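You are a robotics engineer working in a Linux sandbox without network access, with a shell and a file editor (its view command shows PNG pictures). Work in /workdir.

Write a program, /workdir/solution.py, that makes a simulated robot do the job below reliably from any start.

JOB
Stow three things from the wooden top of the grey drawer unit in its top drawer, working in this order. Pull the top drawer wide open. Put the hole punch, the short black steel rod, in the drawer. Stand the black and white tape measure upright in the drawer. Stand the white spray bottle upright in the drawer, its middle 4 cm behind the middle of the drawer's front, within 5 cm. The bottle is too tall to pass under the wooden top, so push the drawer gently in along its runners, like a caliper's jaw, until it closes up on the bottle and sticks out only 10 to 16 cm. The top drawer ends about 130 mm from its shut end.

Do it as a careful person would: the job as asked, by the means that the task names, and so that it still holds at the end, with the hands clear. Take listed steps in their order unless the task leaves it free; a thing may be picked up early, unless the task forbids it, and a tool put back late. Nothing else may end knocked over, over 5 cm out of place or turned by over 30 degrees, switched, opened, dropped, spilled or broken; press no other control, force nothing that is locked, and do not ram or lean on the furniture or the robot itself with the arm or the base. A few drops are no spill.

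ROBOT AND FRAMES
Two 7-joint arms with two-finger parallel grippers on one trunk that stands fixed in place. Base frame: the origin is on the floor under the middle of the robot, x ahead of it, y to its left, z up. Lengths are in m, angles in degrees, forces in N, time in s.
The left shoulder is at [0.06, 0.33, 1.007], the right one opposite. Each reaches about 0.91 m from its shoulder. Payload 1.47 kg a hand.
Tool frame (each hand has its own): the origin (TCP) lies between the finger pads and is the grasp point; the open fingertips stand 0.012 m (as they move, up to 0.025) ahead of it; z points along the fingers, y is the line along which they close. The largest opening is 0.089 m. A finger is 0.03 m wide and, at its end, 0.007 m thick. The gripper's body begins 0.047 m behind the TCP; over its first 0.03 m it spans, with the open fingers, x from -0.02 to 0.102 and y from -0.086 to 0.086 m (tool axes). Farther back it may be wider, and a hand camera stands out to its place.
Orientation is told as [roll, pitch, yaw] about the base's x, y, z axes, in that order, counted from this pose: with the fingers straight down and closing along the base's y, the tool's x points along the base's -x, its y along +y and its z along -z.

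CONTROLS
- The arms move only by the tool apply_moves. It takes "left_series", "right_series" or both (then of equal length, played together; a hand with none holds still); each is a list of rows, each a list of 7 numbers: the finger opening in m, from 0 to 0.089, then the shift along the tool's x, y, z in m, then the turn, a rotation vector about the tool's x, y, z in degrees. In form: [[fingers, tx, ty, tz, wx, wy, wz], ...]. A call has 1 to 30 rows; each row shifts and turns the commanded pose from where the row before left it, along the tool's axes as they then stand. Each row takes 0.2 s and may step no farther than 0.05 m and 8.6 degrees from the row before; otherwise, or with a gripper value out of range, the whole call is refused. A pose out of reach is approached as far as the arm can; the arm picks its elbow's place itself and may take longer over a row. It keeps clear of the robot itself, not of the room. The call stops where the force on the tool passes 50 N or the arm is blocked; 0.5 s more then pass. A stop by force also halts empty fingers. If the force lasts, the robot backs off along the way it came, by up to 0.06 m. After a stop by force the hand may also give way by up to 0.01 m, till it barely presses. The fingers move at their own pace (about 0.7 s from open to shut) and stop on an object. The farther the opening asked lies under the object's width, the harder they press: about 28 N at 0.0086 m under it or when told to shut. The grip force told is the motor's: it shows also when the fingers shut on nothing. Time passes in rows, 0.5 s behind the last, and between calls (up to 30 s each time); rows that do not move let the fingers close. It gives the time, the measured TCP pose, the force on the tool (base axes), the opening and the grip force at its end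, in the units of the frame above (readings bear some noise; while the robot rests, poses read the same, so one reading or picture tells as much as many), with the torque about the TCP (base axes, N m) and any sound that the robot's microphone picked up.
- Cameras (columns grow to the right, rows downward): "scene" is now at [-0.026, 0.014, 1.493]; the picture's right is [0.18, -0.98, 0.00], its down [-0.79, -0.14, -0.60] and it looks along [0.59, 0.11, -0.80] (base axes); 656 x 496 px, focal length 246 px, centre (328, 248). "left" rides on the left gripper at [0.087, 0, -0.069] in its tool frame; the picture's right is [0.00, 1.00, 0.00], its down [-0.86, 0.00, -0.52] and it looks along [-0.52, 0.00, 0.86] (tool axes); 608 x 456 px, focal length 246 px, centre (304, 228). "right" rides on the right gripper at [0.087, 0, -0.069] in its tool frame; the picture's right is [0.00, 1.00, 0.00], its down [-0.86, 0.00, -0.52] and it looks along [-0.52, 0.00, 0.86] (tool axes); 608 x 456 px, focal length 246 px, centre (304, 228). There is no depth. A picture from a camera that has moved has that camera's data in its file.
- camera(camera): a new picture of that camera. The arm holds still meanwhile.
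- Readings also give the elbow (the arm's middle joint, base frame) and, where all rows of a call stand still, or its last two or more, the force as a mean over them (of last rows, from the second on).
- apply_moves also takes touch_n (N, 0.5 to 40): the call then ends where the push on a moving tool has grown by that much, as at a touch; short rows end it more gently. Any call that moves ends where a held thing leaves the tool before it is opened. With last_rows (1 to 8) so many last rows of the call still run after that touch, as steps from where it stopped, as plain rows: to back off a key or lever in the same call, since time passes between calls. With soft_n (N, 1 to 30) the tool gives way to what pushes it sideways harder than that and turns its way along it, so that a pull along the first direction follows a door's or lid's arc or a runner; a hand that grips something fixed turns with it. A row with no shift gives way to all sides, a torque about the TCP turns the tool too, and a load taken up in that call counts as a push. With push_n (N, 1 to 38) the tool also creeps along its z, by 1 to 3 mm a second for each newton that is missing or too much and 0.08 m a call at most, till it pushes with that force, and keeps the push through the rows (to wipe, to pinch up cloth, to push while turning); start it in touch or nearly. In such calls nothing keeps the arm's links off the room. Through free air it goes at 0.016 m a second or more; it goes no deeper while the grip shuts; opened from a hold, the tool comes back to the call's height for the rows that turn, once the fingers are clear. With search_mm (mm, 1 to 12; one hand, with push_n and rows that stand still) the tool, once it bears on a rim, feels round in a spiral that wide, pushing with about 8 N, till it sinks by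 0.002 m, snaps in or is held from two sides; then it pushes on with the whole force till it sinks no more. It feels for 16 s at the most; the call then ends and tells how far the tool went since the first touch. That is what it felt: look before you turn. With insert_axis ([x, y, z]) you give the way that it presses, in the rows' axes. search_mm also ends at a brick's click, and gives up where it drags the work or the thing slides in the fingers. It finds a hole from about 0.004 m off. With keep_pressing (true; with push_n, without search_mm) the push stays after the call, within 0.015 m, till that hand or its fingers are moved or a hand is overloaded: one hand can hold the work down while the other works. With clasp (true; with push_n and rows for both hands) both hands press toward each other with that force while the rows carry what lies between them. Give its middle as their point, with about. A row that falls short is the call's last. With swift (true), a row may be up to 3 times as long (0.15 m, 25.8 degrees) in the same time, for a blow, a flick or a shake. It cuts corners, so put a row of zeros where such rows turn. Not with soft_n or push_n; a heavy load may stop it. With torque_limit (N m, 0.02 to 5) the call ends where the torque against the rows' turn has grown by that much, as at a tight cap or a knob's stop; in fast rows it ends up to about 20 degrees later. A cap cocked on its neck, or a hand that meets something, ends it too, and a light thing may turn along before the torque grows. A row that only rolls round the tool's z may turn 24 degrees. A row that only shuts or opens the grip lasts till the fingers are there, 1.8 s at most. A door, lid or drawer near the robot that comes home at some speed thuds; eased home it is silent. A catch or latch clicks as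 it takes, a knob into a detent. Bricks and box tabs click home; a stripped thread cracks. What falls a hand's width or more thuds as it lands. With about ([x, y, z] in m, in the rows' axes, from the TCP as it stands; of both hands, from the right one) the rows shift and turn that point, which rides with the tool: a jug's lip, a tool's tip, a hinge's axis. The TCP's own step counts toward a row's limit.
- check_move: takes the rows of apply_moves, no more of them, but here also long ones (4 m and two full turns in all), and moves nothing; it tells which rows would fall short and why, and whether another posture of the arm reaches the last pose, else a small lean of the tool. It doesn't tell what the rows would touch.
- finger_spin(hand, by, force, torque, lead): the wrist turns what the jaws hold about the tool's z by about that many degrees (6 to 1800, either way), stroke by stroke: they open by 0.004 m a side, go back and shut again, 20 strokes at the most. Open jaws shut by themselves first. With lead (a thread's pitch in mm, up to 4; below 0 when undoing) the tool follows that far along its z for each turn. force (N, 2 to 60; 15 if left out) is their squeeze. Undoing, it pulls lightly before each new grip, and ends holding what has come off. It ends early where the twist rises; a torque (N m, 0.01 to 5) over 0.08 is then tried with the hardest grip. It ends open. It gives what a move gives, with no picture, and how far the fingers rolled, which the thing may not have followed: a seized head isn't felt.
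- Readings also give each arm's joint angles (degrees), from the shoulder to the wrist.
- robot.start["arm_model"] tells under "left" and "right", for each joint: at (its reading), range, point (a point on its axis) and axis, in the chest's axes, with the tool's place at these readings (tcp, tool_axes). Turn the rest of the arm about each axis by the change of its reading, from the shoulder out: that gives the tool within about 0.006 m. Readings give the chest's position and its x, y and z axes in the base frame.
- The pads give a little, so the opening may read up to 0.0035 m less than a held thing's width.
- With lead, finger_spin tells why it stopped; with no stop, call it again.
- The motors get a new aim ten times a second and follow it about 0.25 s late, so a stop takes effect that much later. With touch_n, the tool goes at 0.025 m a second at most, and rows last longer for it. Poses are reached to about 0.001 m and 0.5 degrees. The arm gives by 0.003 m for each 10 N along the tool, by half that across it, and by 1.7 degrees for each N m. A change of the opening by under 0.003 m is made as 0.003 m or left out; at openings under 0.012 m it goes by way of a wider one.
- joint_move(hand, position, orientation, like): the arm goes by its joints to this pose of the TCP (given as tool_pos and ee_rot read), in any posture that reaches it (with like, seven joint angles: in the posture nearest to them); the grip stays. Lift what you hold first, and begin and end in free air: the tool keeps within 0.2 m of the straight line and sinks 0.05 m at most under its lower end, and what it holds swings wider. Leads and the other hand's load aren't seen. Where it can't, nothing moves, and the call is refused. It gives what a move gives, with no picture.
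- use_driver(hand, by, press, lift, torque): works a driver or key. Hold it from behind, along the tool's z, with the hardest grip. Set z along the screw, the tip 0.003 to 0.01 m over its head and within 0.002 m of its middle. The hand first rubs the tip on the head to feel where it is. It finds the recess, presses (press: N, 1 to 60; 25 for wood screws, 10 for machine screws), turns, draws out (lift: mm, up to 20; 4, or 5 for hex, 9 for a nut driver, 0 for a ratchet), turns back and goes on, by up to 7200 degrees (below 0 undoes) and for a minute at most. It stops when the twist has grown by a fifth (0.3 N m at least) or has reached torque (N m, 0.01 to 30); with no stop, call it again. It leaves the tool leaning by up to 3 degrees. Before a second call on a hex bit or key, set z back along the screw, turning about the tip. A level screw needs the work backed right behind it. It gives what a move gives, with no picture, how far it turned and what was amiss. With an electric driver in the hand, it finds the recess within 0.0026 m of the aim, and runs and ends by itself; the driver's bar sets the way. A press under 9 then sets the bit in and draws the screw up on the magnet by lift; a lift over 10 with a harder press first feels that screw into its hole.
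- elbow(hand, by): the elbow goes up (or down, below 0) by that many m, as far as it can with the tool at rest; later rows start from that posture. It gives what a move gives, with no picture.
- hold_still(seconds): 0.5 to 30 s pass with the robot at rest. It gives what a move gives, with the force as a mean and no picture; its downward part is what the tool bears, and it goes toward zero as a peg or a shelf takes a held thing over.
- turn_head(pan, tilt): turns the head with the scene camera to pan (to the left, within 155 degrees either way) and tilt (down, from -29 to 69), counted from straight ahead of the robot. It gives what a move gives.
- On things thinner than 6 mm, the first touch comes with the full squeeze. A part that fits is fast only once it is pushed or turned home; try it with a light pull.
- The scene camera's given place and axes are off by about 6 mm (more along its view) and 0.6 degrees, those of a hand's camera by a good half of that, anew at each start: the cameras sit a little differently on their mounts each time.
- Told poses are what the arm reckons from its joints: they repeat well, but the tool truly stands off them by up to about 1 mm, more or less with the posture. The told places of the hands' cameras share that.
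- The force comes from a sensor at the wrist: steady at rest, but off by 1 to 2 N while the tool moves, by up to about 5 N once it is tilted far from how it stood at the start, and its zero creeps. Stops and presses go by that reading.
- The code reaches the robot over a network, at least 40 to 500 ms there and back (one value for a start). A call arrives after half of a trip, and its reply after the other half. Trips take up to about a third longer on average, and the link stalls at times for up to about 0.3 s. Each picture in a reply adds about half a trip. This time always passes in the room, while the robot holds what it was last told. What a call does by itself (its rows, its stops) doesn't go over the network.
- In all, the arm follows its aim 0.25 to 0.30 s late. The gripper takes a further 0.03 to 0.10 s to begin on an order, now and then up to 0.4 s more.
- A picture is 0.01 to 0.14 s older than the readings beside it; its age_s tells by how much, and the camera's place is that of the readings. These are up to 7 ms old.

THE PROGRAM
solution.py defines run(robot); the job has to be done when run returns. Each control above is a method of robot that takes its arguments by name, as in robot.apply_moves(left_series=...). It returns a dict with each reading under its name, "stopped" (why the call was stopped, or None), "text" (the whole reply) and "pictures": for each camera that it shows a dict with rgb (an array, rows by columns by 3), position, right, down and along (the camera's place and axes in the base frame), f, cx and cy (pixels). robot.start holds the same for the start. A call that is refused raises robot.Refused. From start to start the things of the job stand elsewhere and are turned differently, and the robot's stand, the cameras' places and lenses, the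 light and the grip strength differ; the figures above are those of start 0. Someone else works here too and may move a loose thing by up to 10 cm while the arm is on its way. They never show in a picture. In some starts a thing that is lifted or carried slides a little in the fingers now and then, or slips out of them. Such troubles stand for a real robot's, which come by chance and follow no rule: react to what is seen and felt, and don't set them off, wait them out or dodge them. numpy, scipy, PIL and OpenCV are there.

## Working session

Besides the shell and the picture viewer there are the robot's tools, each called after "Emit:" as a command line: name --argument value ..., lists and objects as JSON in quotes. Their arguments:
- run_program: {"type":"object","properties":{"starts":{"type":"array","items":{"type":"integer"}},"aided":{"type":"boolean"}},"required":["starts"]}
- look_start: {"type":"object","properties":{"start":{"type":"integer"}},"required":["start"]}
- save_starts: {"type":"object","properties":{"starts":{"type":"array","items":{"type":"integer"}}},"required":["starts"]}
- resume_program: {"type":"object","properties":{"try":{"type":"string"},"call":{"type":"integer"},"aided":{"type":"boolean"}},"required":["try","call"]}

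Start 0 reads:
t: 0.0
left_tool_pos: [0.3528, 0.1713, 1.2157]
left_ee_rot: [0.1, 0.0, 0.1]
left_force: [0.0, 0.0, 0.0]
left_wrist_torque: [0.0, 0.0, 0.0]
left_gripper_width: 0.0887
left_grip_force: 0.0
left_joint angles: [67.1, -24.0, -25.7, 95.4, -10.6, 106.3, -139.5]
left_elbow: [0.052, 0.4092, 1.2941]
right_tool_pos: [0.3641, -0.1439, 1.2251]
right_ee_rot: [0.0, 0.0, -0.1]
right_force: [0.0, 0.0, 0.0]
right_wrist_torque: [0.0, 0.0, 0.0]
right_gripper_width: 0.0887
right_grip_force: 0.1
right_joint angles: [65.0, -17.5, -24.6, 89.4, -7.5, 106.5, -140.7]
right_elbow: [0.0621, -0.378, 1.301]
chest position: [0.0, 0.0, 1.007]
chest axes: [[1.0, -0.0004, 0.0], [0.0004, 1.0, 0.0], [0.0, 0.0, 1.0]]
head pan, tilt: [10.4, 53.4]
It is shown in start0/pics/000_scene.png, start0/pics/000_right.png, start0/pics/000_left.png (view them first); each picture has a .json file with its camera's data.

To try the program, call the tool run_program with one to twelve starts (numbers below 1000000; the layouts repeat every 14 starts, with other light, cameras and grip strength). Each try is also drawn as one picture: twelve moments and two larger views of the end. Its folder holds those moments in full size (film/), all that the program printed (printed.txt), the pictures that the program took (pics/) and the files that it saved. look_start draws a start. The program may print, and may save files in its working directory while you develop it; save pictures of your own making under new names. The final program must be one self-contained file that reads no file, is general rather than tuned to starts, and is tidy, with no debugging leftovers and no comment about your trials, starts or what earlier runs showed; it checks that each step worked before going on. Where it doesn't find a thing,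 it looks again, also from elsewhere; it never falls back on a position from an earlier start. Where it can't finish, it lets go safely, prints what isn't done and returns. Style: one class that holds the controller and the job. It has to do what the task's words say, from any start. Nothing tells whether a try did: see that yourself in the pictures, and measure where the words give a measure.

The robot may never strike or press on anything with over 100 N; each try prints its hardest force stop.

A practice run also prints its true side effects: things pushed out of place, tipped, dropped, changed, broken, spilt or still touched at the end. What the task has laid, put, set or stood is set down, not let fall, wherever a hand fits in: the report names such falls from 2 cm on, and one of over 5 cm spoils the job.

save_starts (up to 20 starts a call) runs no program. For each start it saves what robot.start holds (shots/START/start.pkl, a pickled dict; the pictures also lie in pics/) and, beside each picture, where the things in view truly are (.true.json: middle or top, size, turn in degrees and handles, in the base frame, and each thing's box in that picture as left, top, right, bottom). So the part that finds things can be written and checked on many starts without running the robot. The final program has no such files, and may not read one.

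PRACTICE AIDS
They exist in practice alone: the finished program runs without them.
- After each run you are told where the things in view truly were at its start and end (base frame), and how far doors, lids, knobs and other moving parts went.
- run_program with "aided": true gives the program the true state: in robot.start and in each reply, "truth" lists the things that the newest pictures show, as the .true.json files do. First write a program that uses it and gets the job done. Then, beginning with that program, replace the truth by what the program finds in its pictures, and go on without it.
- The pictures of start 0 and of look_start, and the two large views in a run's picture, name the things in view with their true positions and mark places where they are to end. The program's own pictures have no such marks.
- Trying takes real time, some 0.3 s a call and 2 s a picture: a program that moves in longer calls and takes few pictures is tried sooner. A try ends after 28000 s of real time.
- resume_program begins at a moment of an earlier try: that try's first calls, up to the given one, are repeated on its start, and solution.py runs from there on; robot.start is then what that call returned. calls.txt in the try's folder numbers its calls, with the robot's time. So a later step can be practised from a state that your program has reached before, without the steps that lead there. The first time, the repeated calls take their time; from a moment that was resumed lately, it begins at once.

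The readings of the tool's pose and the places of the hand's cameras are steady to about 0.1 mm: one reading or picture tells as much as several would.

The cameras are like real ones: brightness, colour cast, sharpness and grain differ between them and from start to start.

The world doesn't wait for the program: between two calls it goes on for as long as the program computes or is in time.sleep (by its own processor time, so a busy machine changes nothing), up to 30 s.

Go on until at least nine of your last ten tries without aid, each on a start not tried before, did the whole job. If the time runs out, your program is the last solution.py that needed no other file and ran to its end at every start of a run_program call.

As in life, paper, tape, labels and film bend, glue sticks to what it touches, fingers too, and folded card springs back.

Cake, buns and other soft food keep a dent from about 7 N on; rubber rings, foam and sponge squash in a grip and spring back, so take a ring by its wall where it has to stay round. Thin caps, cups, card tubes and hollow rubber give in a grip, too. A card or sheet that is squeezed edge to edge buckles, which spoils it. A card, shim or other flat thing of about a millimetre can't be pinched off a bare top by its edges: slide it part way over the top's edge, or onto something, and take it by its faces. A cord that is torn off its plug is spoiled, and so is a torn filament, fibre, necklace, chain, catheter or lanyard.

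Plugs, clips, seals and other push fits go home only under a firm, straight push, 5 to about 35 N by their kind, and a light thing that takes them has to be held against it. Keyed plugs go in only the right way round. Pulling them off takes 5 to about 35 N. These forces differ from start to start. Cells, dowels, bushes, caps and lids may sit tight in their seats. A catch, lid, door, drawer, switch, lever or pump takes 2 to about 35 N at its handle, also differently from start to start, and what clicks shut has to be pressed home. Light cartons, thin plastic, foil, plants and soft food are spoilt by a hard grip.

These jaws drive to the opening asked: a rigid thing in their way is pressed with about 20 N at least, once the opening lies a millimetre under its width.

```bash
cd /workdir; ls -laR . | head -50; cat start0/pics/*.json; python3 -c "import sys, numpy, scipy, cv2; print(sys.version, numpy.__version__, scipy.__version__, cv2.__version__)"; nproc; free -g
```

```text
.:
total 16
drwxr-xr-x  4 agent agent 4096 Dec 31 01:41 .
drwxr-xr-x 22 root  root  4096 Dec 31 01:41 ..
drwxr-xr-x  2 agent agent 4096 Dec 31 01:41 pics
drwxr-xr-x  3 agent agent 4096 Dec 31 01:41 start0

./pics:
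total 8
drwxr-xr-x 2 agent agent 4096 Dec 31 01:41 .
drwxr-xr-x 4 agent agent 4096 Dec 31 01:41 ..

./start0:
total 12
drwxr-xr-x 3 agent agent 4096 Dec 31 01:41 .
drwxr-xr-x 4 agent agent 4096 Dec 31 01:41 ..
drwxr-xr-x 2 agent agent 4096 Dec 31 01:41 pics

./start0/pics:
total 1260
drwxr-xr-x 2 agent agent   4096 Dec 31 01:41 .
drwxr-xr-x 3 agent agent   4096 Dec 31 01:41 ..
-rw-r--r-- 1 agent agent    195 Jan  1  1970 000_left.json
-rw-r--r-- 1 agent agent 375447 Jan  1  1970 000_left.png
-rw-r--r-- 1 agent agent    198 Jan  1  1970 000_right.json
-rw-r--r-- 1 agent agent 369800 Jan  1  1970 000_right.png
-rw-r--r-- 1 agent agent    196 Jan  1  1970 000_scene.json
-rw-r--r-- 1 agent agent 517230 Jan  1  1970 000_scene.png
{"position": [0.2657, 0.1703, 1.2847], "right": [-0.0023, 1.0, 0.0006], "down": [0.8565, 0.0016, 0.5161], "along": [0.5161, 0.0017, -0.8565], "f": 245.5, "cx": 304.0, "cy": 228.0, "age_s": 0.083}{"position": [0.2784, -0.1442, 1.2942], "right": [0.0005, 1.0, -0.0007], "down": [0.8561, -0.0001, 0.5169], "along": [0.5169, -0.0008, -0.8561], "f": 245.5, "cx": 304.0, "cy": 228.0, "age_s": 0.085}{"position": [-0.026, 0.014, 1.493], "right": [0.1802, -0.9836, 0.0], "down": [-0.7895, -0.1447, -0.5964], "along": [0.5866, 0.1075, -0.8027], "f": 245.6, "cx": 328.0, "cy": 248.0, "age_s": 0.109}3.13.15 (main, Aug  5 2026, 12:25:43) [GCC 15.3.0] 2.3.5 1.16.1 4.12.0
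2
               total        used        free      shared  buff/cache   available
Mem:               3           0           3           0           0           3
Swap:              0           0           0
```

View /workdir/start0/pics/000_scene.png

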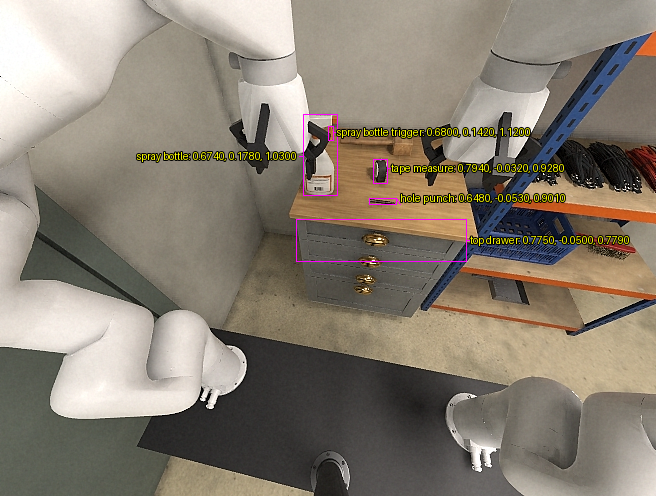

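View /workdir/start0/pics/000_right.png

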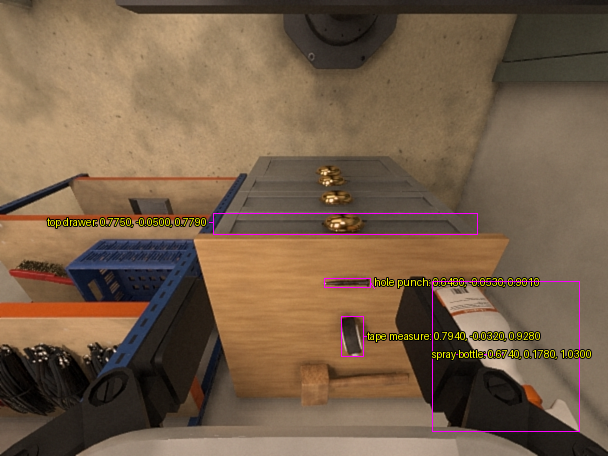

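View /workdir/start0/pics/000_left.png

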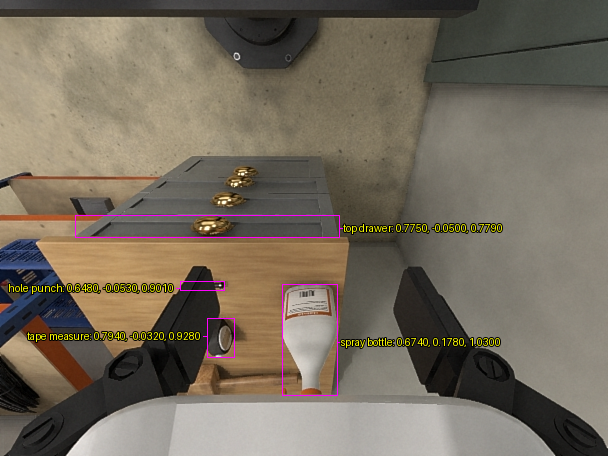

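Emit:
save_starts --starts '[0,1,2,3,4,5,6,7,8,9,10,11,12,13]'

```text
shots/0: start.pkl, pics/000_scene.true.json, pics/000_right.true.json, pics/000_left.true.json
shots/1: start.pkl, pics/000_scene.true.json, pics/000_right.true.json, pics/000_left.true.json
shots/2: start.pkl, pics/000_scene.true.json, pics/000_right.true.json, pics/000_left.true.json
shots/3: start.pkl, pics/000_scene.true.json, pics/000_right.true.json, pics/000_left.true.json
shots/4: start.pkl, pics/000_scene.true.json, pics/000_right.true.json, pics/000_left.true.json
shots/5: start.pkl, pics/000_scene.true.json, pics/000_right.true.json, pics/000_left.true.json
shots/6: start.pkl, pics/000_scene.true.json, pics/000_right.true.json, pics/000_left.true.json
shots/7: start.pkl, pics/000_scene.true.json, pics/000_right.true.json, pics/000_left.true.json
shots/8: start.pkl, pics/000_scene.true.json, pics/000_right.true.json, pics/000_left.true.json
shots/9: start.pkl, pics/000_scene.true.json, pics/000_right.true.json, pics/000_left.true.json
shots/10: start.pkl, pics/000_scene.true.json, pics/000_right.true.json, pics/000_left.true.json
shots/11: start.pkl, pics/000_scene.true.json, pics/000_right.true.json, pics/000_left.true.json
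shots/12: start.pkl, pics/000_scene.true.json, pics/000_right.true.json, pics/000_left.true.json
shots/13: start.pkl, pics/000_scene.true.json, pics/000_right.true.json, pics/000_left.true.json
```

```bash
cd /workdir; ls -R shots | head -30; cat shots/0/pics/*scene*.true.json; python3 -c "
import pickle
d=pickle.load(open('shots/0/start.pkl','rb'))
for k,v in d.items():
    if k=='pictures':
        for kk,vv in v.items(): print(kk,{a:(b.shape if hasattr(b,'shape') and b.ndim>1 else b) for a,b in vv.items()})
    else: print(k,':',v)
"
```

```text
shots:
0
1
10
11
12
13
2
3
4
5
6
7
8
9

shots/0:
pics
start.pkl

shots/0/pics:
000_left.json
000_left.png
000_left.true.json
000_right.json
000_right.png
000_right.true.json
000_scene.json
000_scene.png
000_scene.true.json
{"time_s": 0.0, "things": [{"name": "top drawer", "centre": [0.775, -0.05, 0.779], "handles": [[0.544, -0.05, 0.795]], "moves": "slides", "axis": [-1.0, 0.0, 0.0], "now": 0.0, "shut_open": [0.0, 0.475], "box": [296, 219, 466, 261]}, {"name": "hole punch", "centre": [0.648, -0.053, 0.901], "size": [0.017, 0.015, 0.095], "yaw": 180.0, "tilt": 88, "foot_top_z": [0.889, 0.913], "box": [369, 198, 396, 204]}, {"name": "tape measure", "centre": [0.794, -0.032, 0.928], "size": [0.072, 0.032, 0.067], "yaw": 16.0, "tilt": 1, "foot_top_z": [0.895, 0.962], "box": [373, 159, 387, 183]}, {"name": "spray bottle", "centre": [0.674, 0.178, 1.03], "size": [0.111, 0.058, 0.27], "yaw": 98.0, "tilt": 0, "foot_top_z": [0.895, 1.165], "box": [303, 114, 337, 195]}, {"name": "spray bottle trigger", "centre": [0.68, 0.142, 1.12], "handles": [[0.68, 0.135, 1.115]], "moves": "turns", "axis": [0.99, 0.14, 0.0], "pivot": [0.679, 0.146, 1.143], "now": -0.0, "shut_open": [0.0, 20.0], "box": [328, 126, 333, 140]}]}stopped : None
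text : t: 0.0
left_tool_pos: [0.3528, 0.1713, 1.2157]
left_ee_rot: [0.1, 0.0, 0.1]
left_force: [0.0, 0.0, 0.0]
left_wrist_torque: [0.0, 0.0, 0.0]
left_gripper_width: 0.0887
left_grip_force: 0.0
left_joint angles: [67.1, -24.0, -25.7, 95.4, -10.6, 106.3, -139.5]
left_elbow: [0.052, 0.4092, 1.2941]
right_tool_pos: [0.3641, -0.1439, 1.2251]
right_ee_rot: [0.0, 0.0, -0.1]
right_force: [0.0, 0.0, 0.0]
right_wrist_torque: [0.0, 0.0, 0.0]
right_gripper_width: 0.0887
right_grip_force: 0.1
right_joint angles: [65.0, -17.5, -24.6, 89.4, -7.5, 106.5, -140.7]
right_elbow: [0.0621, -0.378, 1.301]
chest position: [0.0, 0.0, 1.007]
chest axes: [[1.0, -0.0004, 0.0], [0.0004, 1.0, 0.0], [0.0, 0.0, 1.0]]
head pan, tilt: [10.4, 53.4]
t : 0.0
left_tool_pos : [0.3528, 0.1713, 1.2157]
left_ee_rot : [0.1, 0.0, 0.1]
left_force : [0.0, 0.0, 0.0]
left_wrist_torque : [0.0, 0.0, 0.0]
left_gripper_width : 0.0887
left_grip_force : 0.0
left_joint angles : [67.1, -24.0, -25.7, 95.4, -10.6, 106.3, -139.5]
left_elbow : [0.052, 0.4092, 1.2941]
right_tool_pos : [0.3641, -0.1439, 1.2251]
right_ee_rot : [0.0, 0.0, -0.1]
right_force : [0.0, 0.0, 0.0]
right_wrist_torque : [0.0, 0.0, 0.0]
right_gripper_width : 0.0887
right_grip_force : 0.1
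right_joint angles : [65.0, -17.5, -24.6, 89.4, -7.5, 106.5, -140.7]
right_elbow : [0.0621, -0.378, 1.301]
chest position : [0.0, 0.0, 1.007]
chest axes : [[1.0, -0.0004, 0.0], [0.0004, 1.0, 0.0], [0.0, 0.0, 1.0]]
head pan, tilt : [10.4, 53.4]
scene {'position': array([-0.026,  0.014,  1.493]), 'right': array([ 0.1802, -0.9836,  0.    ]), 'down': array([-0.7895, -0.1447, -0.5964]), 'along': array([ 0.5866,  0.1075, -0.8027]), 'f': 245.6, 'cx': 328.0, 'cy': 248.0, 'age_s': 0.109, 'rgb': (496, 656, 3)}
right {'position': array([ 0.2784, -0.1442,  1.2942]), 'right': array([ 5.e-04,  1.e+00, -7.e-04]), 'down': array([ 8.561e-01, -1.000e-04,  5.169e-01]), 'along': array([ 5.169e-01, -8.000e-04, -8.561e-01]), 'f': 245.5, 'cx': 304.0, 'cy': 228.0, 'age_s': 0.085, 'rgb': (456, 608, 3)}
left {'position': array([0.2657, 0.1703, 1.2847]), 'right': array([-2.3e-03,  1.0e+00,  6.0e-04]), 'down': array([0.8565, 0.0016, 0.5161]), 'along': array([ 0.5161,  0.0017, -0.8565]), 'f': 245.5, 'cx': 304.0, 'cy': 228.0, 'age_s': 0.083, 'rgb': (456, 608, 3)}
arm_model : {'left': {'at': [67.05, -24.0, -25.67, 95.42, -10.6, 106.26, -139.5], 'range': [[-175.0, 175.0], [-116.0, 118.0], [-175.0, 175.0], [-3.0, 181.0], [-175.0, 175.0], [-95.0, 178.0], [-175.0, 175.0]], 'point': [[0.06, 0.33, 0.0], [0.06, 0.33, 0.0], [0.0135, 0.4397, 0.2677], [0.0513, 0.4088, 0.2869], [0.295, 0.2203, 0.4555], [0.295, 0.2203, 0.4555], [0.3528, 0.1712, 0.3584]], 'axis': [[0.0, 0.0, -1.0], [0.9209, 0.3899, 0.0], [0.1585, -0.3745, -0.9136], [0.6757, 0.7158, -0.1761], [-0.7316, 0.6221, -0.2786], [0.6477, 0.7619, 0.0006], [0.0007, -0.0014, 1.0]], 'slides': [False, False, False, False, False, False, False], 'tcp': [0.3527, 0.1714, 0.2086], 'tool_axes': [[-1.0, -0.0023, 0.0007], [-0.0023, 1.0, 0.0014], [-0.0007, 0.0014, -1.0]]},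 'right': {'at': [64.97, -17.53, -24.58, 89.35, -7.51, 106.52, -140.72], 'range': [[-175.0, 175.0], [-116.0, 118.0], [-175.0, 175.0], [-3.0, 181.0], [-175.0, 175.0], [-95.0, 178.0], [-175.0, 175.0]], 'point': [[0.06, -0.33, 0.0], [0.06, -0.33, 0.0], [0.0227, -0.41, 0.2794], [0.0617, -0.378, 0.2938], [0.3054, -0.1919, 0.4649], [0.3054, -0.1919, 0.4649], [0.3643, -0.1438, 0.368]], 'axis': [[0.0, 0.0, 1.0], [-0.9061, 0.4231, 0.0], [-0.1275, -0.2729, 0.9535], [-0.6561, 0.7442, 0.1253], [0.7424, 0.6065, 0.2847], [-0.6327, 0.7744, 0.0], [0.0003, 0.0002, -1.0]], 'slides': [False, False, False, False, False, False, False], 'tcp': [0.3644, -0.1438, 0.2182], 'tool_axes': [[-1.0, 0.0006, -0.0003], [0.0006, 1.0, 0.0002], [0.0003, 0.0002, -1.0]]}}
```

```bash
cd /workdir; python3 -c "
import json,pickle,glob
for s in range(14):
    d=pickle.load(open(f'shots/{s}/start.pkl','rb'))
    print('==',s,d['left_tool_pos'],d['right_tool_pos'],d['head pan, tilt'],d['chest position'],d['chest axes'][0], [round(d['pictures'][c]['f'],1) for c in ('scene','left','right')])
    seen={}
    for c in ('scene','left','right'):
        for t in json.load(open(f'shots/{s}/pics/000_{c}.true.json'))['things']:
            seen[t['name']]=t
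    for n,t in seen.items():
        print('  ',n,{k:v for k,v in t.items() if k not in('name','box','moves')})
"
python3 -c "
import cv2,numpy as np
for name,rng in (('a',range(0,6)),('b',range(6,12)),('c',range(12,14))):
    ims=[cv2.imread(f'shots/{s}/pics/000_scene.png') for s in rng]
    while len(ims)<6: ims.append(np.zeros_like(ims[0]))
    cv2.imwrite(f'/tmp/m_{name}.png',np.vstack([np.hstack(ims[:3]),np.hstack(ims[3:])]))
"
```

```text
== 0 [0.3528, 0.1713, 1.2157] [0.3641, -0.1439, 1.2251] [10.4, 53.4] [0.0, 0.0, 1.007] [1.0, -0.0004, 0.0] [245.6, 245.5, 245.5]
   top drawer {'centre': [0.775, -0.05, 0.779], 'handles': [[0.544, -0.05, 0.795]], 'axis': [-1.0, 0.0, 0.0], 'now': 0.0, 'shut_open': [0.0, 0.475]}
   hole punch {'centre': [0.648, -0.053, 0.901], 'size': [0.017, 0.015, 0.095], 'yaw': 180.0, 'tilt': 88, 'foot_top_z': [0.889, 0.913]}
   tape measure {'centre': [0.794, -0.032, 0.928], 'size': [0.072, 0.032, 0.067], 'yaw': 16.0, 'tilt': 1, 'foot_top_z': [0.895, 0.962]}
   spray bottle {'centre': [0.674, 0.178, 1.03], 'size': [0.111, 0.058, 0.27], 'yaw': 98.0, 'tilt': 0, 'foot_top_z': [0.895, 1.165]}
   spray bottle trigger {'centre': [0.68, 0.142, 1.12], 'handles': [[0.68, 0.135, 1.115]], 'axis': [0.99, 0.14, 0.0], 'pivot': [0.679, 0.146, 1.143], 'now': -0.0, 'shut_open': [0.0, 20.0]}
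== 1 [0.3706, 0.1252, 1.2182] [0.3403, -0.1937, 1.2138] [-11.0, 56.1] [-0.0001, -0.0002, 1.0069] [1.0, -0.0004, 0.0] [266.8, 245.5, 245.5]
   top drawer {'centre': [0.725, -0.05, 0.779], 'handles': [[0.494, -0.05, 0.795]], 'axis': [-1.0, 0.0, 0.0], 'now': 0.0, 'shut_open': [0.0, 0.475]}
   hole punch {'centre': [0.598, -0.053, 0.901], 'size': [0.017, 0.015, 0.095], 'yaw': 180.0, 'tilt': 88, 'foot_top_z': [0.889, 0.913]}
   tape measure {'centre': [0.806, -0.082, 0.928], 'size': [0.072, 0.032, 0.067], 'yaw': -74.0, 'tilt': 1, 'foot_top_z': [0.895, 0.962]}
   spray bottle {'centre': [0.656, 0.121, 1.03], 'size': [0.111, 0.058, 0.27], 'yaw': -46.0, 'tilt': 0, 'foot_top_z': [0.895, 1.165]}
   spray bottle trigger {'centre': [0.631, 0.147, 1.12], 'handles': [[0.626, 0.152, 1.115]], 'axis': [-0.72, -0.7, 0.0], 'pivot': [0.634, 0.144, 1.143], 'now': -0.0, 'shut_open': [0.0, 20.0]}
== 2 [0.3616, 0.1501, 1.1785] [0.3613, -0.1511, 1.2535] [11.6, 50.8] [0.0002, 0.0, 1.0069] [1.0, 0.0, 0.0] [288.0, 245.5, 245.5]
   top drawer {'centre': [0.775, 0.0, 0.779], 'handles': [[0.544, 0.0, 0.795]], 'axis': [-1.0, 0.0, 0.0], 'now': 0.0, 'shut_open': [0.0, 0.475]}
   hole punch {'centre': [0.648, -0.003, 0.901], 'size': [0.017, 0.015, 0.095], 'yaw': 180.0, 'tilt': 88, 'foot_top_z': [0.889, 0.913]}
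   tape measure {'centre': [0.792, -0.072, 0.928], 'size': [0.072, 0.032, 0.067], 'yaw': 158.0, 'tilt': 1, 'foot_top_z': [0.895, 0.962]}
   spray bottle {'centre': [0.716, 0.136, 1.03], 'size': [0.111, 0.058, 0.27], 'yaw': -93.0, 'tilt': 0, 'foot_top_z': [0.895, 1.165]}
   spray bottle trigger {'centre': [0.718, 0.173, 1.12], 'handles': [[0.719, 0.18, 1.115]], 'axis': [-1.0, 0.06, 0.0], 'pivot': [0.718, 0.169, 1.143], 'now': -0.0, 'shut_open': [0.0, 20.0]}
== 3 [0.3612, 0.1517, 1.2145] [0.3401, -0.1937, 1.2273] [1.8, 54.2] [0.0, -0.0001, 1.007] [1.0, -0.0004, 0.0] [304.1, 245.5, 245.5]
   top drawer {'centre': [0.725, -0.05, 0.779], 'handles': [[0.494, -0.05, 0.795]], 'axis': [-1.0, 0.0, 0.0], 'now': 0.0, 'shut_open': [0.0, 0.475]}
   hole punch {'centre': [0.598, -0.053, 0.901], 'size': [0.017, 0.015, 0.095], 'yaw': 180.0, 'tilt': 88, 'foot_top_z': [0.889, 0.913]}
   tape measure {'centre': [0.819, -0.09, 0.928], 'size': [0.072, 0.032, 0.067], 'yaw': 170.0, 'tilt': 1, 'foot_top_z': [0.895, 0.962]}
   spray bottle {'centre': [0.638, 0.154, 1.03], 'size': [0.111, 0.058, 0.27], 'yaw': -84.0, 'tilt': 0, 'foot_top_z': [0.895, 1.165]}
   spray bottle trigger {'centre': [0.634, 0.191, 1.12], 'handles': [[0.634, 0.198, 1.115]], 'axis': [-1.0, -0.1, 0.0], 'pivot': [0.635, 0.187, 1.143], 'now': -0.0, 'shut_open': [0.0, 20.0]}
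== 4 [0.3353, 0.2021, 1.1817] [0.3753, -0.1086, 1.2087] [-6.4, 51.0] [-0.0, 0.0001, 1.007] [1.0, -0.0004, 0.0] [271.3, 245.5, 245.5]
   top drawer {'centre': [0.775, 0.0, 0.779], 'handles': [[0.544, 0.0, 0.795]], 'axis': [-1.0, 0.0, 0.0], 'now': 0.0, 'shut_open': [0.0, 0.475]}
   hole punch {'centre': [0.648, -0.003, 0.901], 'size': [0.017, 0.015, 0.095], 'yaw': 180.0, 'tilt': 88, 'foot_top_z': [0.889, 0.913]}
   tape measure {'centre': [0.838, 0.003, 0.928], 'size': [0.072, 0.032, 0.067], 'yaw': -134.0, 'tilt': 1, 'foot_top_z': [0.895, 0.962]}
   spray bottle {'centre': [0.66, 0.21, 1.03], 'size': [0.111, 0.058, 0.27], 'yaw': 38.0, 'tilt': 0, 'foot_top_z': [0.895, 1.165]}
   spray bottle trigger {'centre': [0.631, 0.187, 1.12], 'handles': [[0.626, 0.183, 1.115]], 'axis': [0.62, -0.79, 0.0], 'pivot': [0.635, 0.19, 1.143], 'now': -0.0, 'shut_open': [0.0, 20.0]}
== 5 [0.3707, 0.125, 1.2028] [0.3625, -0.1479, 1.2571] [2.6, 52.9] [-0.0001, -0.0, 1.007] [1.0, 0.0, 0.0] [334.1, 245.5, 245.5]
   top drawer {'centre': [0.725, -0.05, 0.779], 'handles': [[0.494, -0.05, 0.795]], 'axis': [-1.0, 0.0, 0.0], 'now': 0.0, 'shut_open': [0.0, 0.475]}
   hole punch {'centre': [0.598, -0.053, 0.901], 'size': [0.017, 0.015, 0.095], 'yaw': 180.0, 'tilt': 88, 'foot_top_z': [0.889, 0.913]}
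   tape measure {'centre': [0.739, -0.13, 0.928], 'size': [0.072, 0.032, 0.067], 'yaw': 1.0, 'tilt': 1, 'foot_top_z': [0.895, 0.962]}
   spray bottle {'centre': [0.634, 0.178, 1.03], 'size': [0.111, 0.058, 0.27], 'yaw': 66.0, 'tilt': 0, 'foot_top_z': [0.895, 1.165]}
   spray bottle trigger {'centre': [0.619, 0.144, 1.12], 'handles': [[0.616, 0.138, 1.115]], 'axis': [0.91, -0.41, 0.0], 'pivot': [0.621, 0.148, 1.143], 'now': -0.0, 'shut_open': [0.0, 20.0]}
== 6 [0.3751, 0.1113, 1.1921] [0.3557, -0.1641, 1.2503] [-7.8, 54.7] [-0.0, 0.0001, 1.0069] [1.0, -0.0004, 0.0] [268.3, 245.5, 245.5]
   top drawer {'centre': [0.775, -0.05, 0.779], 'handles': [[0.544, -0.05, 0.795]], 'axis': [-1.0, 0.0, 0.0], 'now': 0.0, 'shut_open': [0.0, 0.475]}
   hole punch {'centre': [0.648, -0.053, 0.901], 'size': [0.017, 0.015, 0.095], 'yaw': 180.0, 'tilt': 88, 'foot_top_z': [0.889, 0.913]}
   tape measure {'centre': [0.77, -0.068, 0.928], 'size': [0.072, 0.032, 0.067], 'yaw': 19.0, 'tilt': 1, 'foot_top_z': [0.895, 0.962]}
   spray bottle {'centre': [0.677, 0.182, 1.03], 'size': [0.111, 0.058, 0.27], 'yaw': 158.0, 'tilt': 0, 'foot_top_z': [0.895, 1.165]}
== 7 [0.3564, 0.162, 1.2089] [0.3493, -0.1767, 1.2409] [0.4, 50.1] [0.0001, -0.0001, 1.0071] [1.0, -0.0004, 0.0] [340.7, 245.5, 245.5]
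   top drawer {'centre': [0.775, -0.05, 0.779], 'handles': [[0.544, -0.05, 0.795]], 'axis': [-1.0, 0.0, 0.0], 'now': 0.0, 'shut_open': [0.0, 0.475]}
   hole punch {'centre': [0.648, -0.053, 0.901], 'size': [0.017, 0.015, 0.095], 'yaw': 180.0, 'tilt': 88, 'foot_top_z': [0.889, 0.913]}
   tape measure {'centre': [0.728, 0.033, 0.928], 'size': [0.072, 0.032, 0.067], 'yaw': -18.0, 'tilt': 1, 'foot_top_z': [0.895, 0.962]}
   spray bottle {'centre': [0.699, 0.209, 1.03], 'size': [0.111, 0.058, 0.27], 'yaw': 126.0, 'tilt': 0, 'foot_top_z': [0.895, 1.165]}
   spray bottle trigger {'centre': [0.72, 0.179, 1.12], 'handles': [[0.724, 0.173, 1.115]], 'axis': [0.81, 0.59, 0.0], 'pivot': [0.718, 0.182, 1.143], 'now': -0.0, 'shut_open': [0.0, 20.0]}
== 8 [0.3831, 0.0807, 1.1621] [0.3305, -0.21, 1.2079] [-11.9, 50.8] [0.0001, 0.0, 1.007] [1.0, -0.0004, 0.0] [254.6, 245.5, 245.5]
   top drawer {'centre': [0.775, -0.1, 0.779], 'handles': [[0.544, -0.1, 0.795]], 'axis': [-1.0, 0.0, 0.0], 'now': 0.0, 'shut_open': [0.0, 0.475]}
   hole punch {'centre': [0.648, -0.103, 0.901], 'size': [0.017, 0.015, 0.095], 'yaw': 180.0, 'tilt': 88, 'foot_top_z': [0.889, 0.913]}
   tape measure {'centre': [0.68, -0.246, 0.928], 'size': [0.072, 0.032, 0.067], 'yaw': 107.0, 'tilt': 1, 'foot_top_z': [0.895, 0.962]}
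   spray bottle {'centre': [0.737, -0.039, 1.03], 'size': [0.111, 0.058, 0.27], 'yaw': 97.0, 'tilt': 0, 'foot_top_z': [0.895, 1.165]}
   spray bottle trigger {'centre': [0.741, -0.075, 1.12], 'handles': [[0.742, -0.082, 1.115]], 'axis': [0.99, 0.11, 0.0], 'pivot': [0.741, -0.071, 1.143], 'now': -0.0, 'shut_open': [0.0, 20.0]}
== 9 [0.3682, 0.1349, 1.227] [0.3524, -0.1707, 1.2128] [-3.8, 53.3] [0.0001, -0.0001, 1.0069] [1.0, 0.0, 0.0] [338.5, 245.5, 245.5]
   top drawer {'centre': [0.775, 0.0, 0.779], 'handles': [[0.544, 0.0, 0.795]], 'axis': [-1.0, 0.0, 0.0], 'now': 0.0, 'shut_open': [0.0, 0.475]}
   hole punch {'centre': [0.648, -0.003, 0.901], 'size': [0.017, 0.015, 0.095], 'yaw': 180.0, 'tilt': 88, 'foot_top_z': [0.889, 0.913]}
   tape measure {'centre': [0.69, -0.151, 0.928], 'size': [0.072, 0.032, 0.067], 'yaw': 123.0, 'tilt': 1, 'foot_top_z': [0.895, 0.962]}
   spray bottle {'centre': [0.742, 0.247, 1.03], 'size': [0.111, 0.058, 0.27], 'yaw': 42.0, 'tilt': 0, 'foot_top_z': [0.895, 1.165]}
   spray bottle trigger {'centre': [0.715, 0.223, 1.12], 'handles': [[0.71, 0.218, 1.115]], 'axis': [0.67, -0.74, 0.0], 'pivot': [0.718, 0.226, 1.143], 'now': -0.0, 'shut_open': [0.0, 20.0]}
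== 10 [0.3643, 0.1438, 1.2112] [0.3573, -0.1606, 1.2533] [-4.1, 51.7] [-0.0001, 0.0, 1.007] [1.0, -0.0004, 0.0] [301.6, 245.5, 245.5]
   top drawer {'centre': [0.775, -0.05, 0.779], 'handles': [[0.544, -0.05, 0.795]], 'axis': [-1.0, 0.0, 0.0], 'now': 0.0, 'shut_open': [0.0, 0.475]}
   hole punch {'centre': [0.648, -0.053, 0.901], 'size': [0.017, 0.015, 0.095], 'yaw': 180.0, 'tilt': 88, 'foot_top_z': [0.889, 0.913]}
   tape measure {'centre': [0.754, -0.073, 0.928], 'size': [0.072, 0.032, 0.067], 'yaw': -89.0, 'tilt': 1, 'foot_top_z': [0.895, 0.962]}
   spray bottle {'centre': [0.709, 0.07, 1.03], 'size': [0.111, 0.058, 0.27], 'yaw': -108.0, 'tilt': 0, 'foot_top_z': [0.895, 1.165]}
   spray bottle trigger {'centre': [0.72, 0.105, 1.12], 'handles': [[0.722, 0.111, 1.115]], 'axis': [-0.95, 0.31, 0.0], 'pivot': [0.719, 0.101, 1.143], 'now': -0.0, 'shut_open': [0.0, 20.0]}
== 11 [0.3659, 0.1397, 1.1724] [0.3562, -0.1626, 1.1702] [2.5, 53.3] [0.0001, 0.0001, 1.0068] [1.0, -0.0004, 0.0] [281.1, 245.5, 245.5]
   top drawer {'centre': [0.725, -0.05, 0.779], 'handles': [[0.494, -0.05, 0.795]], 'axis': [-1.0, 0.0, 0.0], 'now': 0.0, 'shut_open': [0.0, 0.475]}
   hole punch {'centre': [0.598, -0.053, 0.901], 'size': [0.017, 0.015, 0.095], 'yaw': 180.0, 'tilt': 88, 'foot_top_z': [0.889, 0.913]}
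   tape measure {'centre': [0.803, 0.131, 0.928], 'size': [0.072, 0.032, 0.067], 'yaw': 70.0, 'tilt': 1, 'foot_top_z': [0.895, 0.962]}
   spray bottle {'centre': [0.601, 0.061, 1.03], 'size': [0.111, 0.058, 0.27], 'yaw': 12.0, 'tilt': 0, 'foot_top_z': [0.895, 1.165]}
   spray bottle trigger {'centre': [0.565, 0.053, 1.12], 'handles': [[0.558, 0.052, 1.115]], 'axis': [0.21, -0.98, 0.0], 'pivot': [0.569, 0.054, 1.143], 'now': -0.0, 'shut_open': [0.0, 20.0]}
== 12 [0.3073, 0.0916, 1.2468] [0.3571, -0.161, 1.2019] [0.5, 55.0] [-0.0, 0.0, 1.0069] [1.0, 0.0, 0.0] [332.2, 245.5, 245.5]
   top drawer {'centre': [0.725, -0.05, 0.779], 'handles': [[0.494, -0.05, 0.795]], 'axis': [-1.0, 0.0, 0.0], 'now': 0.0, 'shut_open': [0.0, 0.475]}
   hole punch {'centre': [0.598, -0.053, 0.901], 'size': [0.017, 0.015, 0.095], 'yaw': 180.0, 'tilt': 88, 'foot_top_z': [0.889, 0.913]}
   tape measure {'centre': [0.518, -0.084, 0.928], 'size': [0.072, 0.032, 0.067], 'yaw': 6.0, 'tilt': 1, 'foot_top_z': [0.895, 0.962]}
   spray bottle {'centre': [0.61, 0.098, 1.03], 'size': [0.111, 0.058, 0.27], 'yaw': 89.0, 'tilt': 0, 'foot_top_z': [0.895, 1.165]}
   spray bottle trigger {'centre': [0.609, 0.061, 1.12], 'handles': [[0.609, 0.054, 1.115]], 'axis': [1.0, -0.02, 0.0], 'pivot': [0.609, 0.065, 1.143], 'now': -0.0, 'shut_open': [0.0, 20.0]}
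== 13 [0.3027, 0.104, 1.2656] [0.331, -0.2084, 1.2054] [-6.5, 50.6] [-0.0001, -0.0, 1.007] [1.0, -0.0004, 0.0] [301.7, 245.5, 245.5]
   top drawer {'centre': [0.775, -0.05, 0.779], 'handles': [[0.544, -0.05, 0.795]], 'axis': [-1.0, 0.0, 0.0], 'now': 0.0, 'shut_open': [0.0, 0.475]}
   hole punch {'centre': [0.648, -0.053, 0.901], 'size': [0.017, 0.015, 0.095], 'yaw': 180.0, 'tilt': 88, 'foot_top_z': [0.889, 0.913]}
   tape measure {'centre': [0.727, -0.139, 0.928], 'size': [0.072, 0.032, 0.067], 'yaw': -97.0, 'tilt': 1, 'foot_top_z': [0.895, 0.962]}
   spray bottle {'centre': [0.681, 0.1, 1.03], 'size': [0.111, 0.058, 0.27], 'yaw': -146.0, 'tilt': 0, 'foot_top_z': [0.895, 1.165]}
   spray bottle trigger {'centre': [0.711, 0.121, 1.12], 'handles': [[0.717, 0.125, 1.115]], 'axis': [-0.56, 0.83, 0.0], 'pivot': [0.708, 0.118, 1.143], 'now': -0.0, 'shut_open': [0.0, 20.0]}
```

View /tmp/m_a.png

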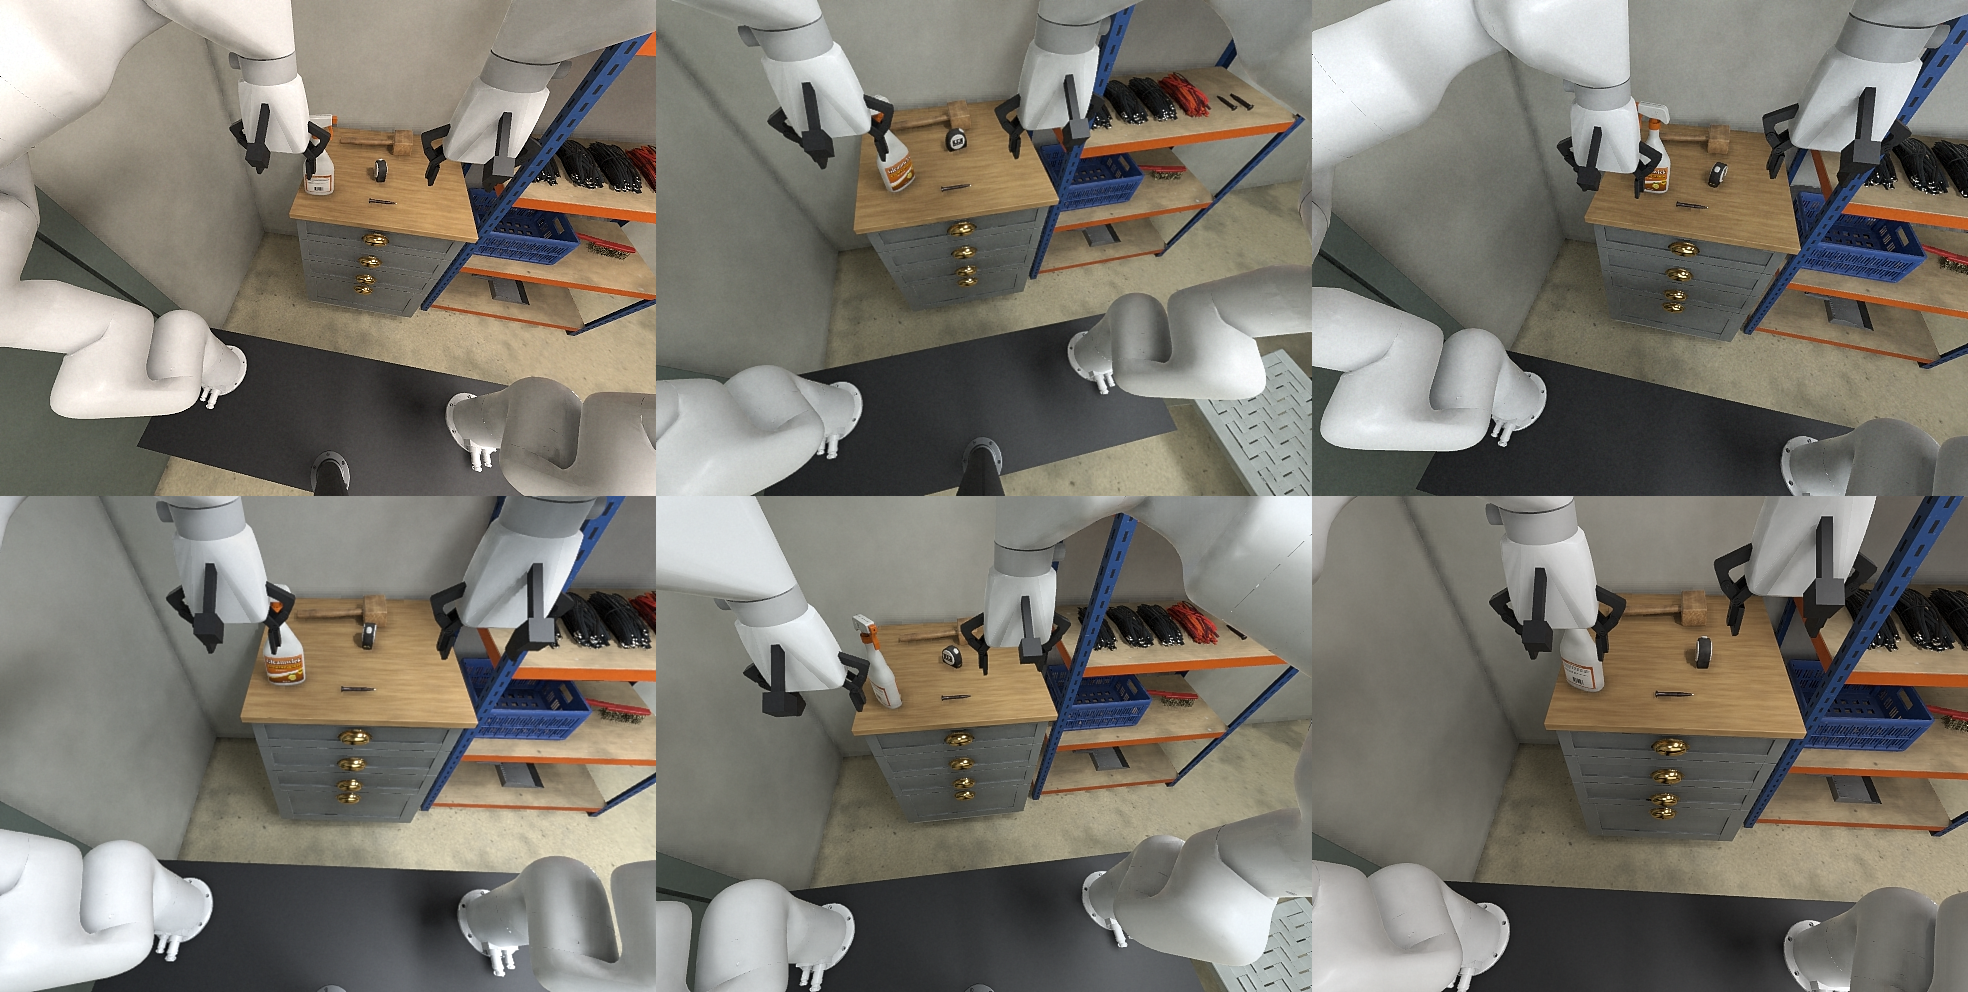

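View /tmp/m_b.png

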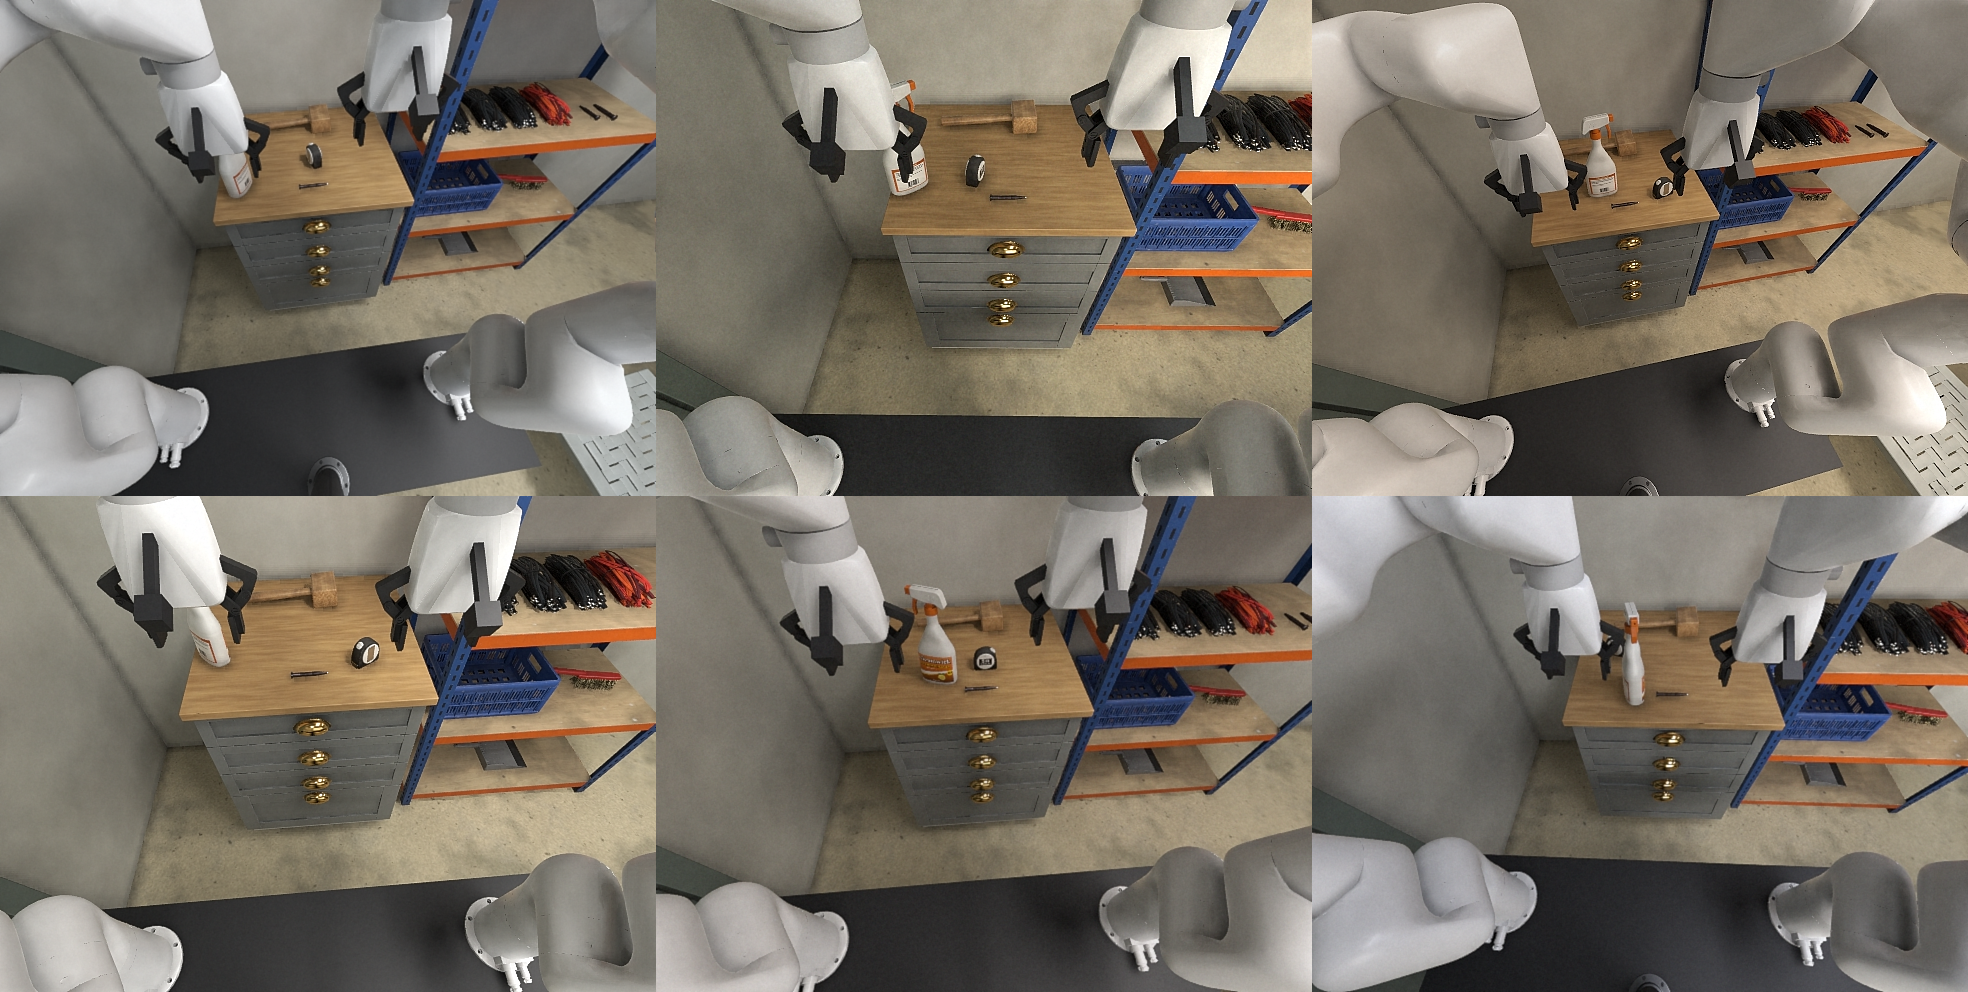

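Emit:
look_start --start 12

```text
t: 0.0
left_tool_pos: [0.3073, 0.0916, 1.2468]
left_ee_rot: [0.0, 0.0, 0.0]
left_force: [0.0, 0.0, 0.0]
left_wrist_torque: [0.0, 0.0, 0.0]
left_gripper_width: 0.0887
left_grip_force: 0.0
left_joint angles: [39.4, -15.5, 3.3, 85.5, 1.0, 110.1, -137.0]
left_elbow: [0.036, 0.3451, 1.303]
right_tool_pos: [0.3571, -0.161, 1.2019]
right_ee_rot: [0.0, 0.0, 0.0]
right_force: [0.0, 0.0, 0.0]
right_wrist_torque: [0.0, 0.0, 0.0]
right_gripper_width: 0.0887
right_grip_force: 0.0
right_joint angles: [68.0, -23.7, -26.2, 97.7, -10.5, 103.5, -138.8]
right_elbow: [0.053, -0.4079, 1.2939]
chest position: [-0.0, 0.0, 1.0069]
chest axes: [[1.0, 0.0, 0.0], [0.0, 1.0, 0.0], [0.0, 0.0, 1.0]]
head pan, tilt: [0.5, 55.0]
pictures: runs/002_start12/pics/000_scene.png, runs/002_start12/pics/000_right.png, runs/002_start12/pics/000_left.png
```

```bash
cd /workdir; python3 -c "
import cv2,numpy as np
ims=[cv2.imread(f'runs/002_start12/pics/000_{c}.png') for c in ('scene','right','left')]
ims=[cv2.copyMakeBorder(i,0,496-i.shape[0],0,0,0) for i in ims]
cv2.imwrite('/tmp/a.png',np.hstack(ims))
im=cv2.imread('shots/9/pics/000_scene.png')[30:340,150:470]
im2=cv2.imread('shots/0/pics/000_right.png')[130:440,190:510]
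cv2.imwrite('/tmp/b.png',cv2.resize(np.hstack([im,im2]),None,fx=3,fy=3,interpolation=cv2.INTER_CUBIC))
"
```

```text
(no output)
```

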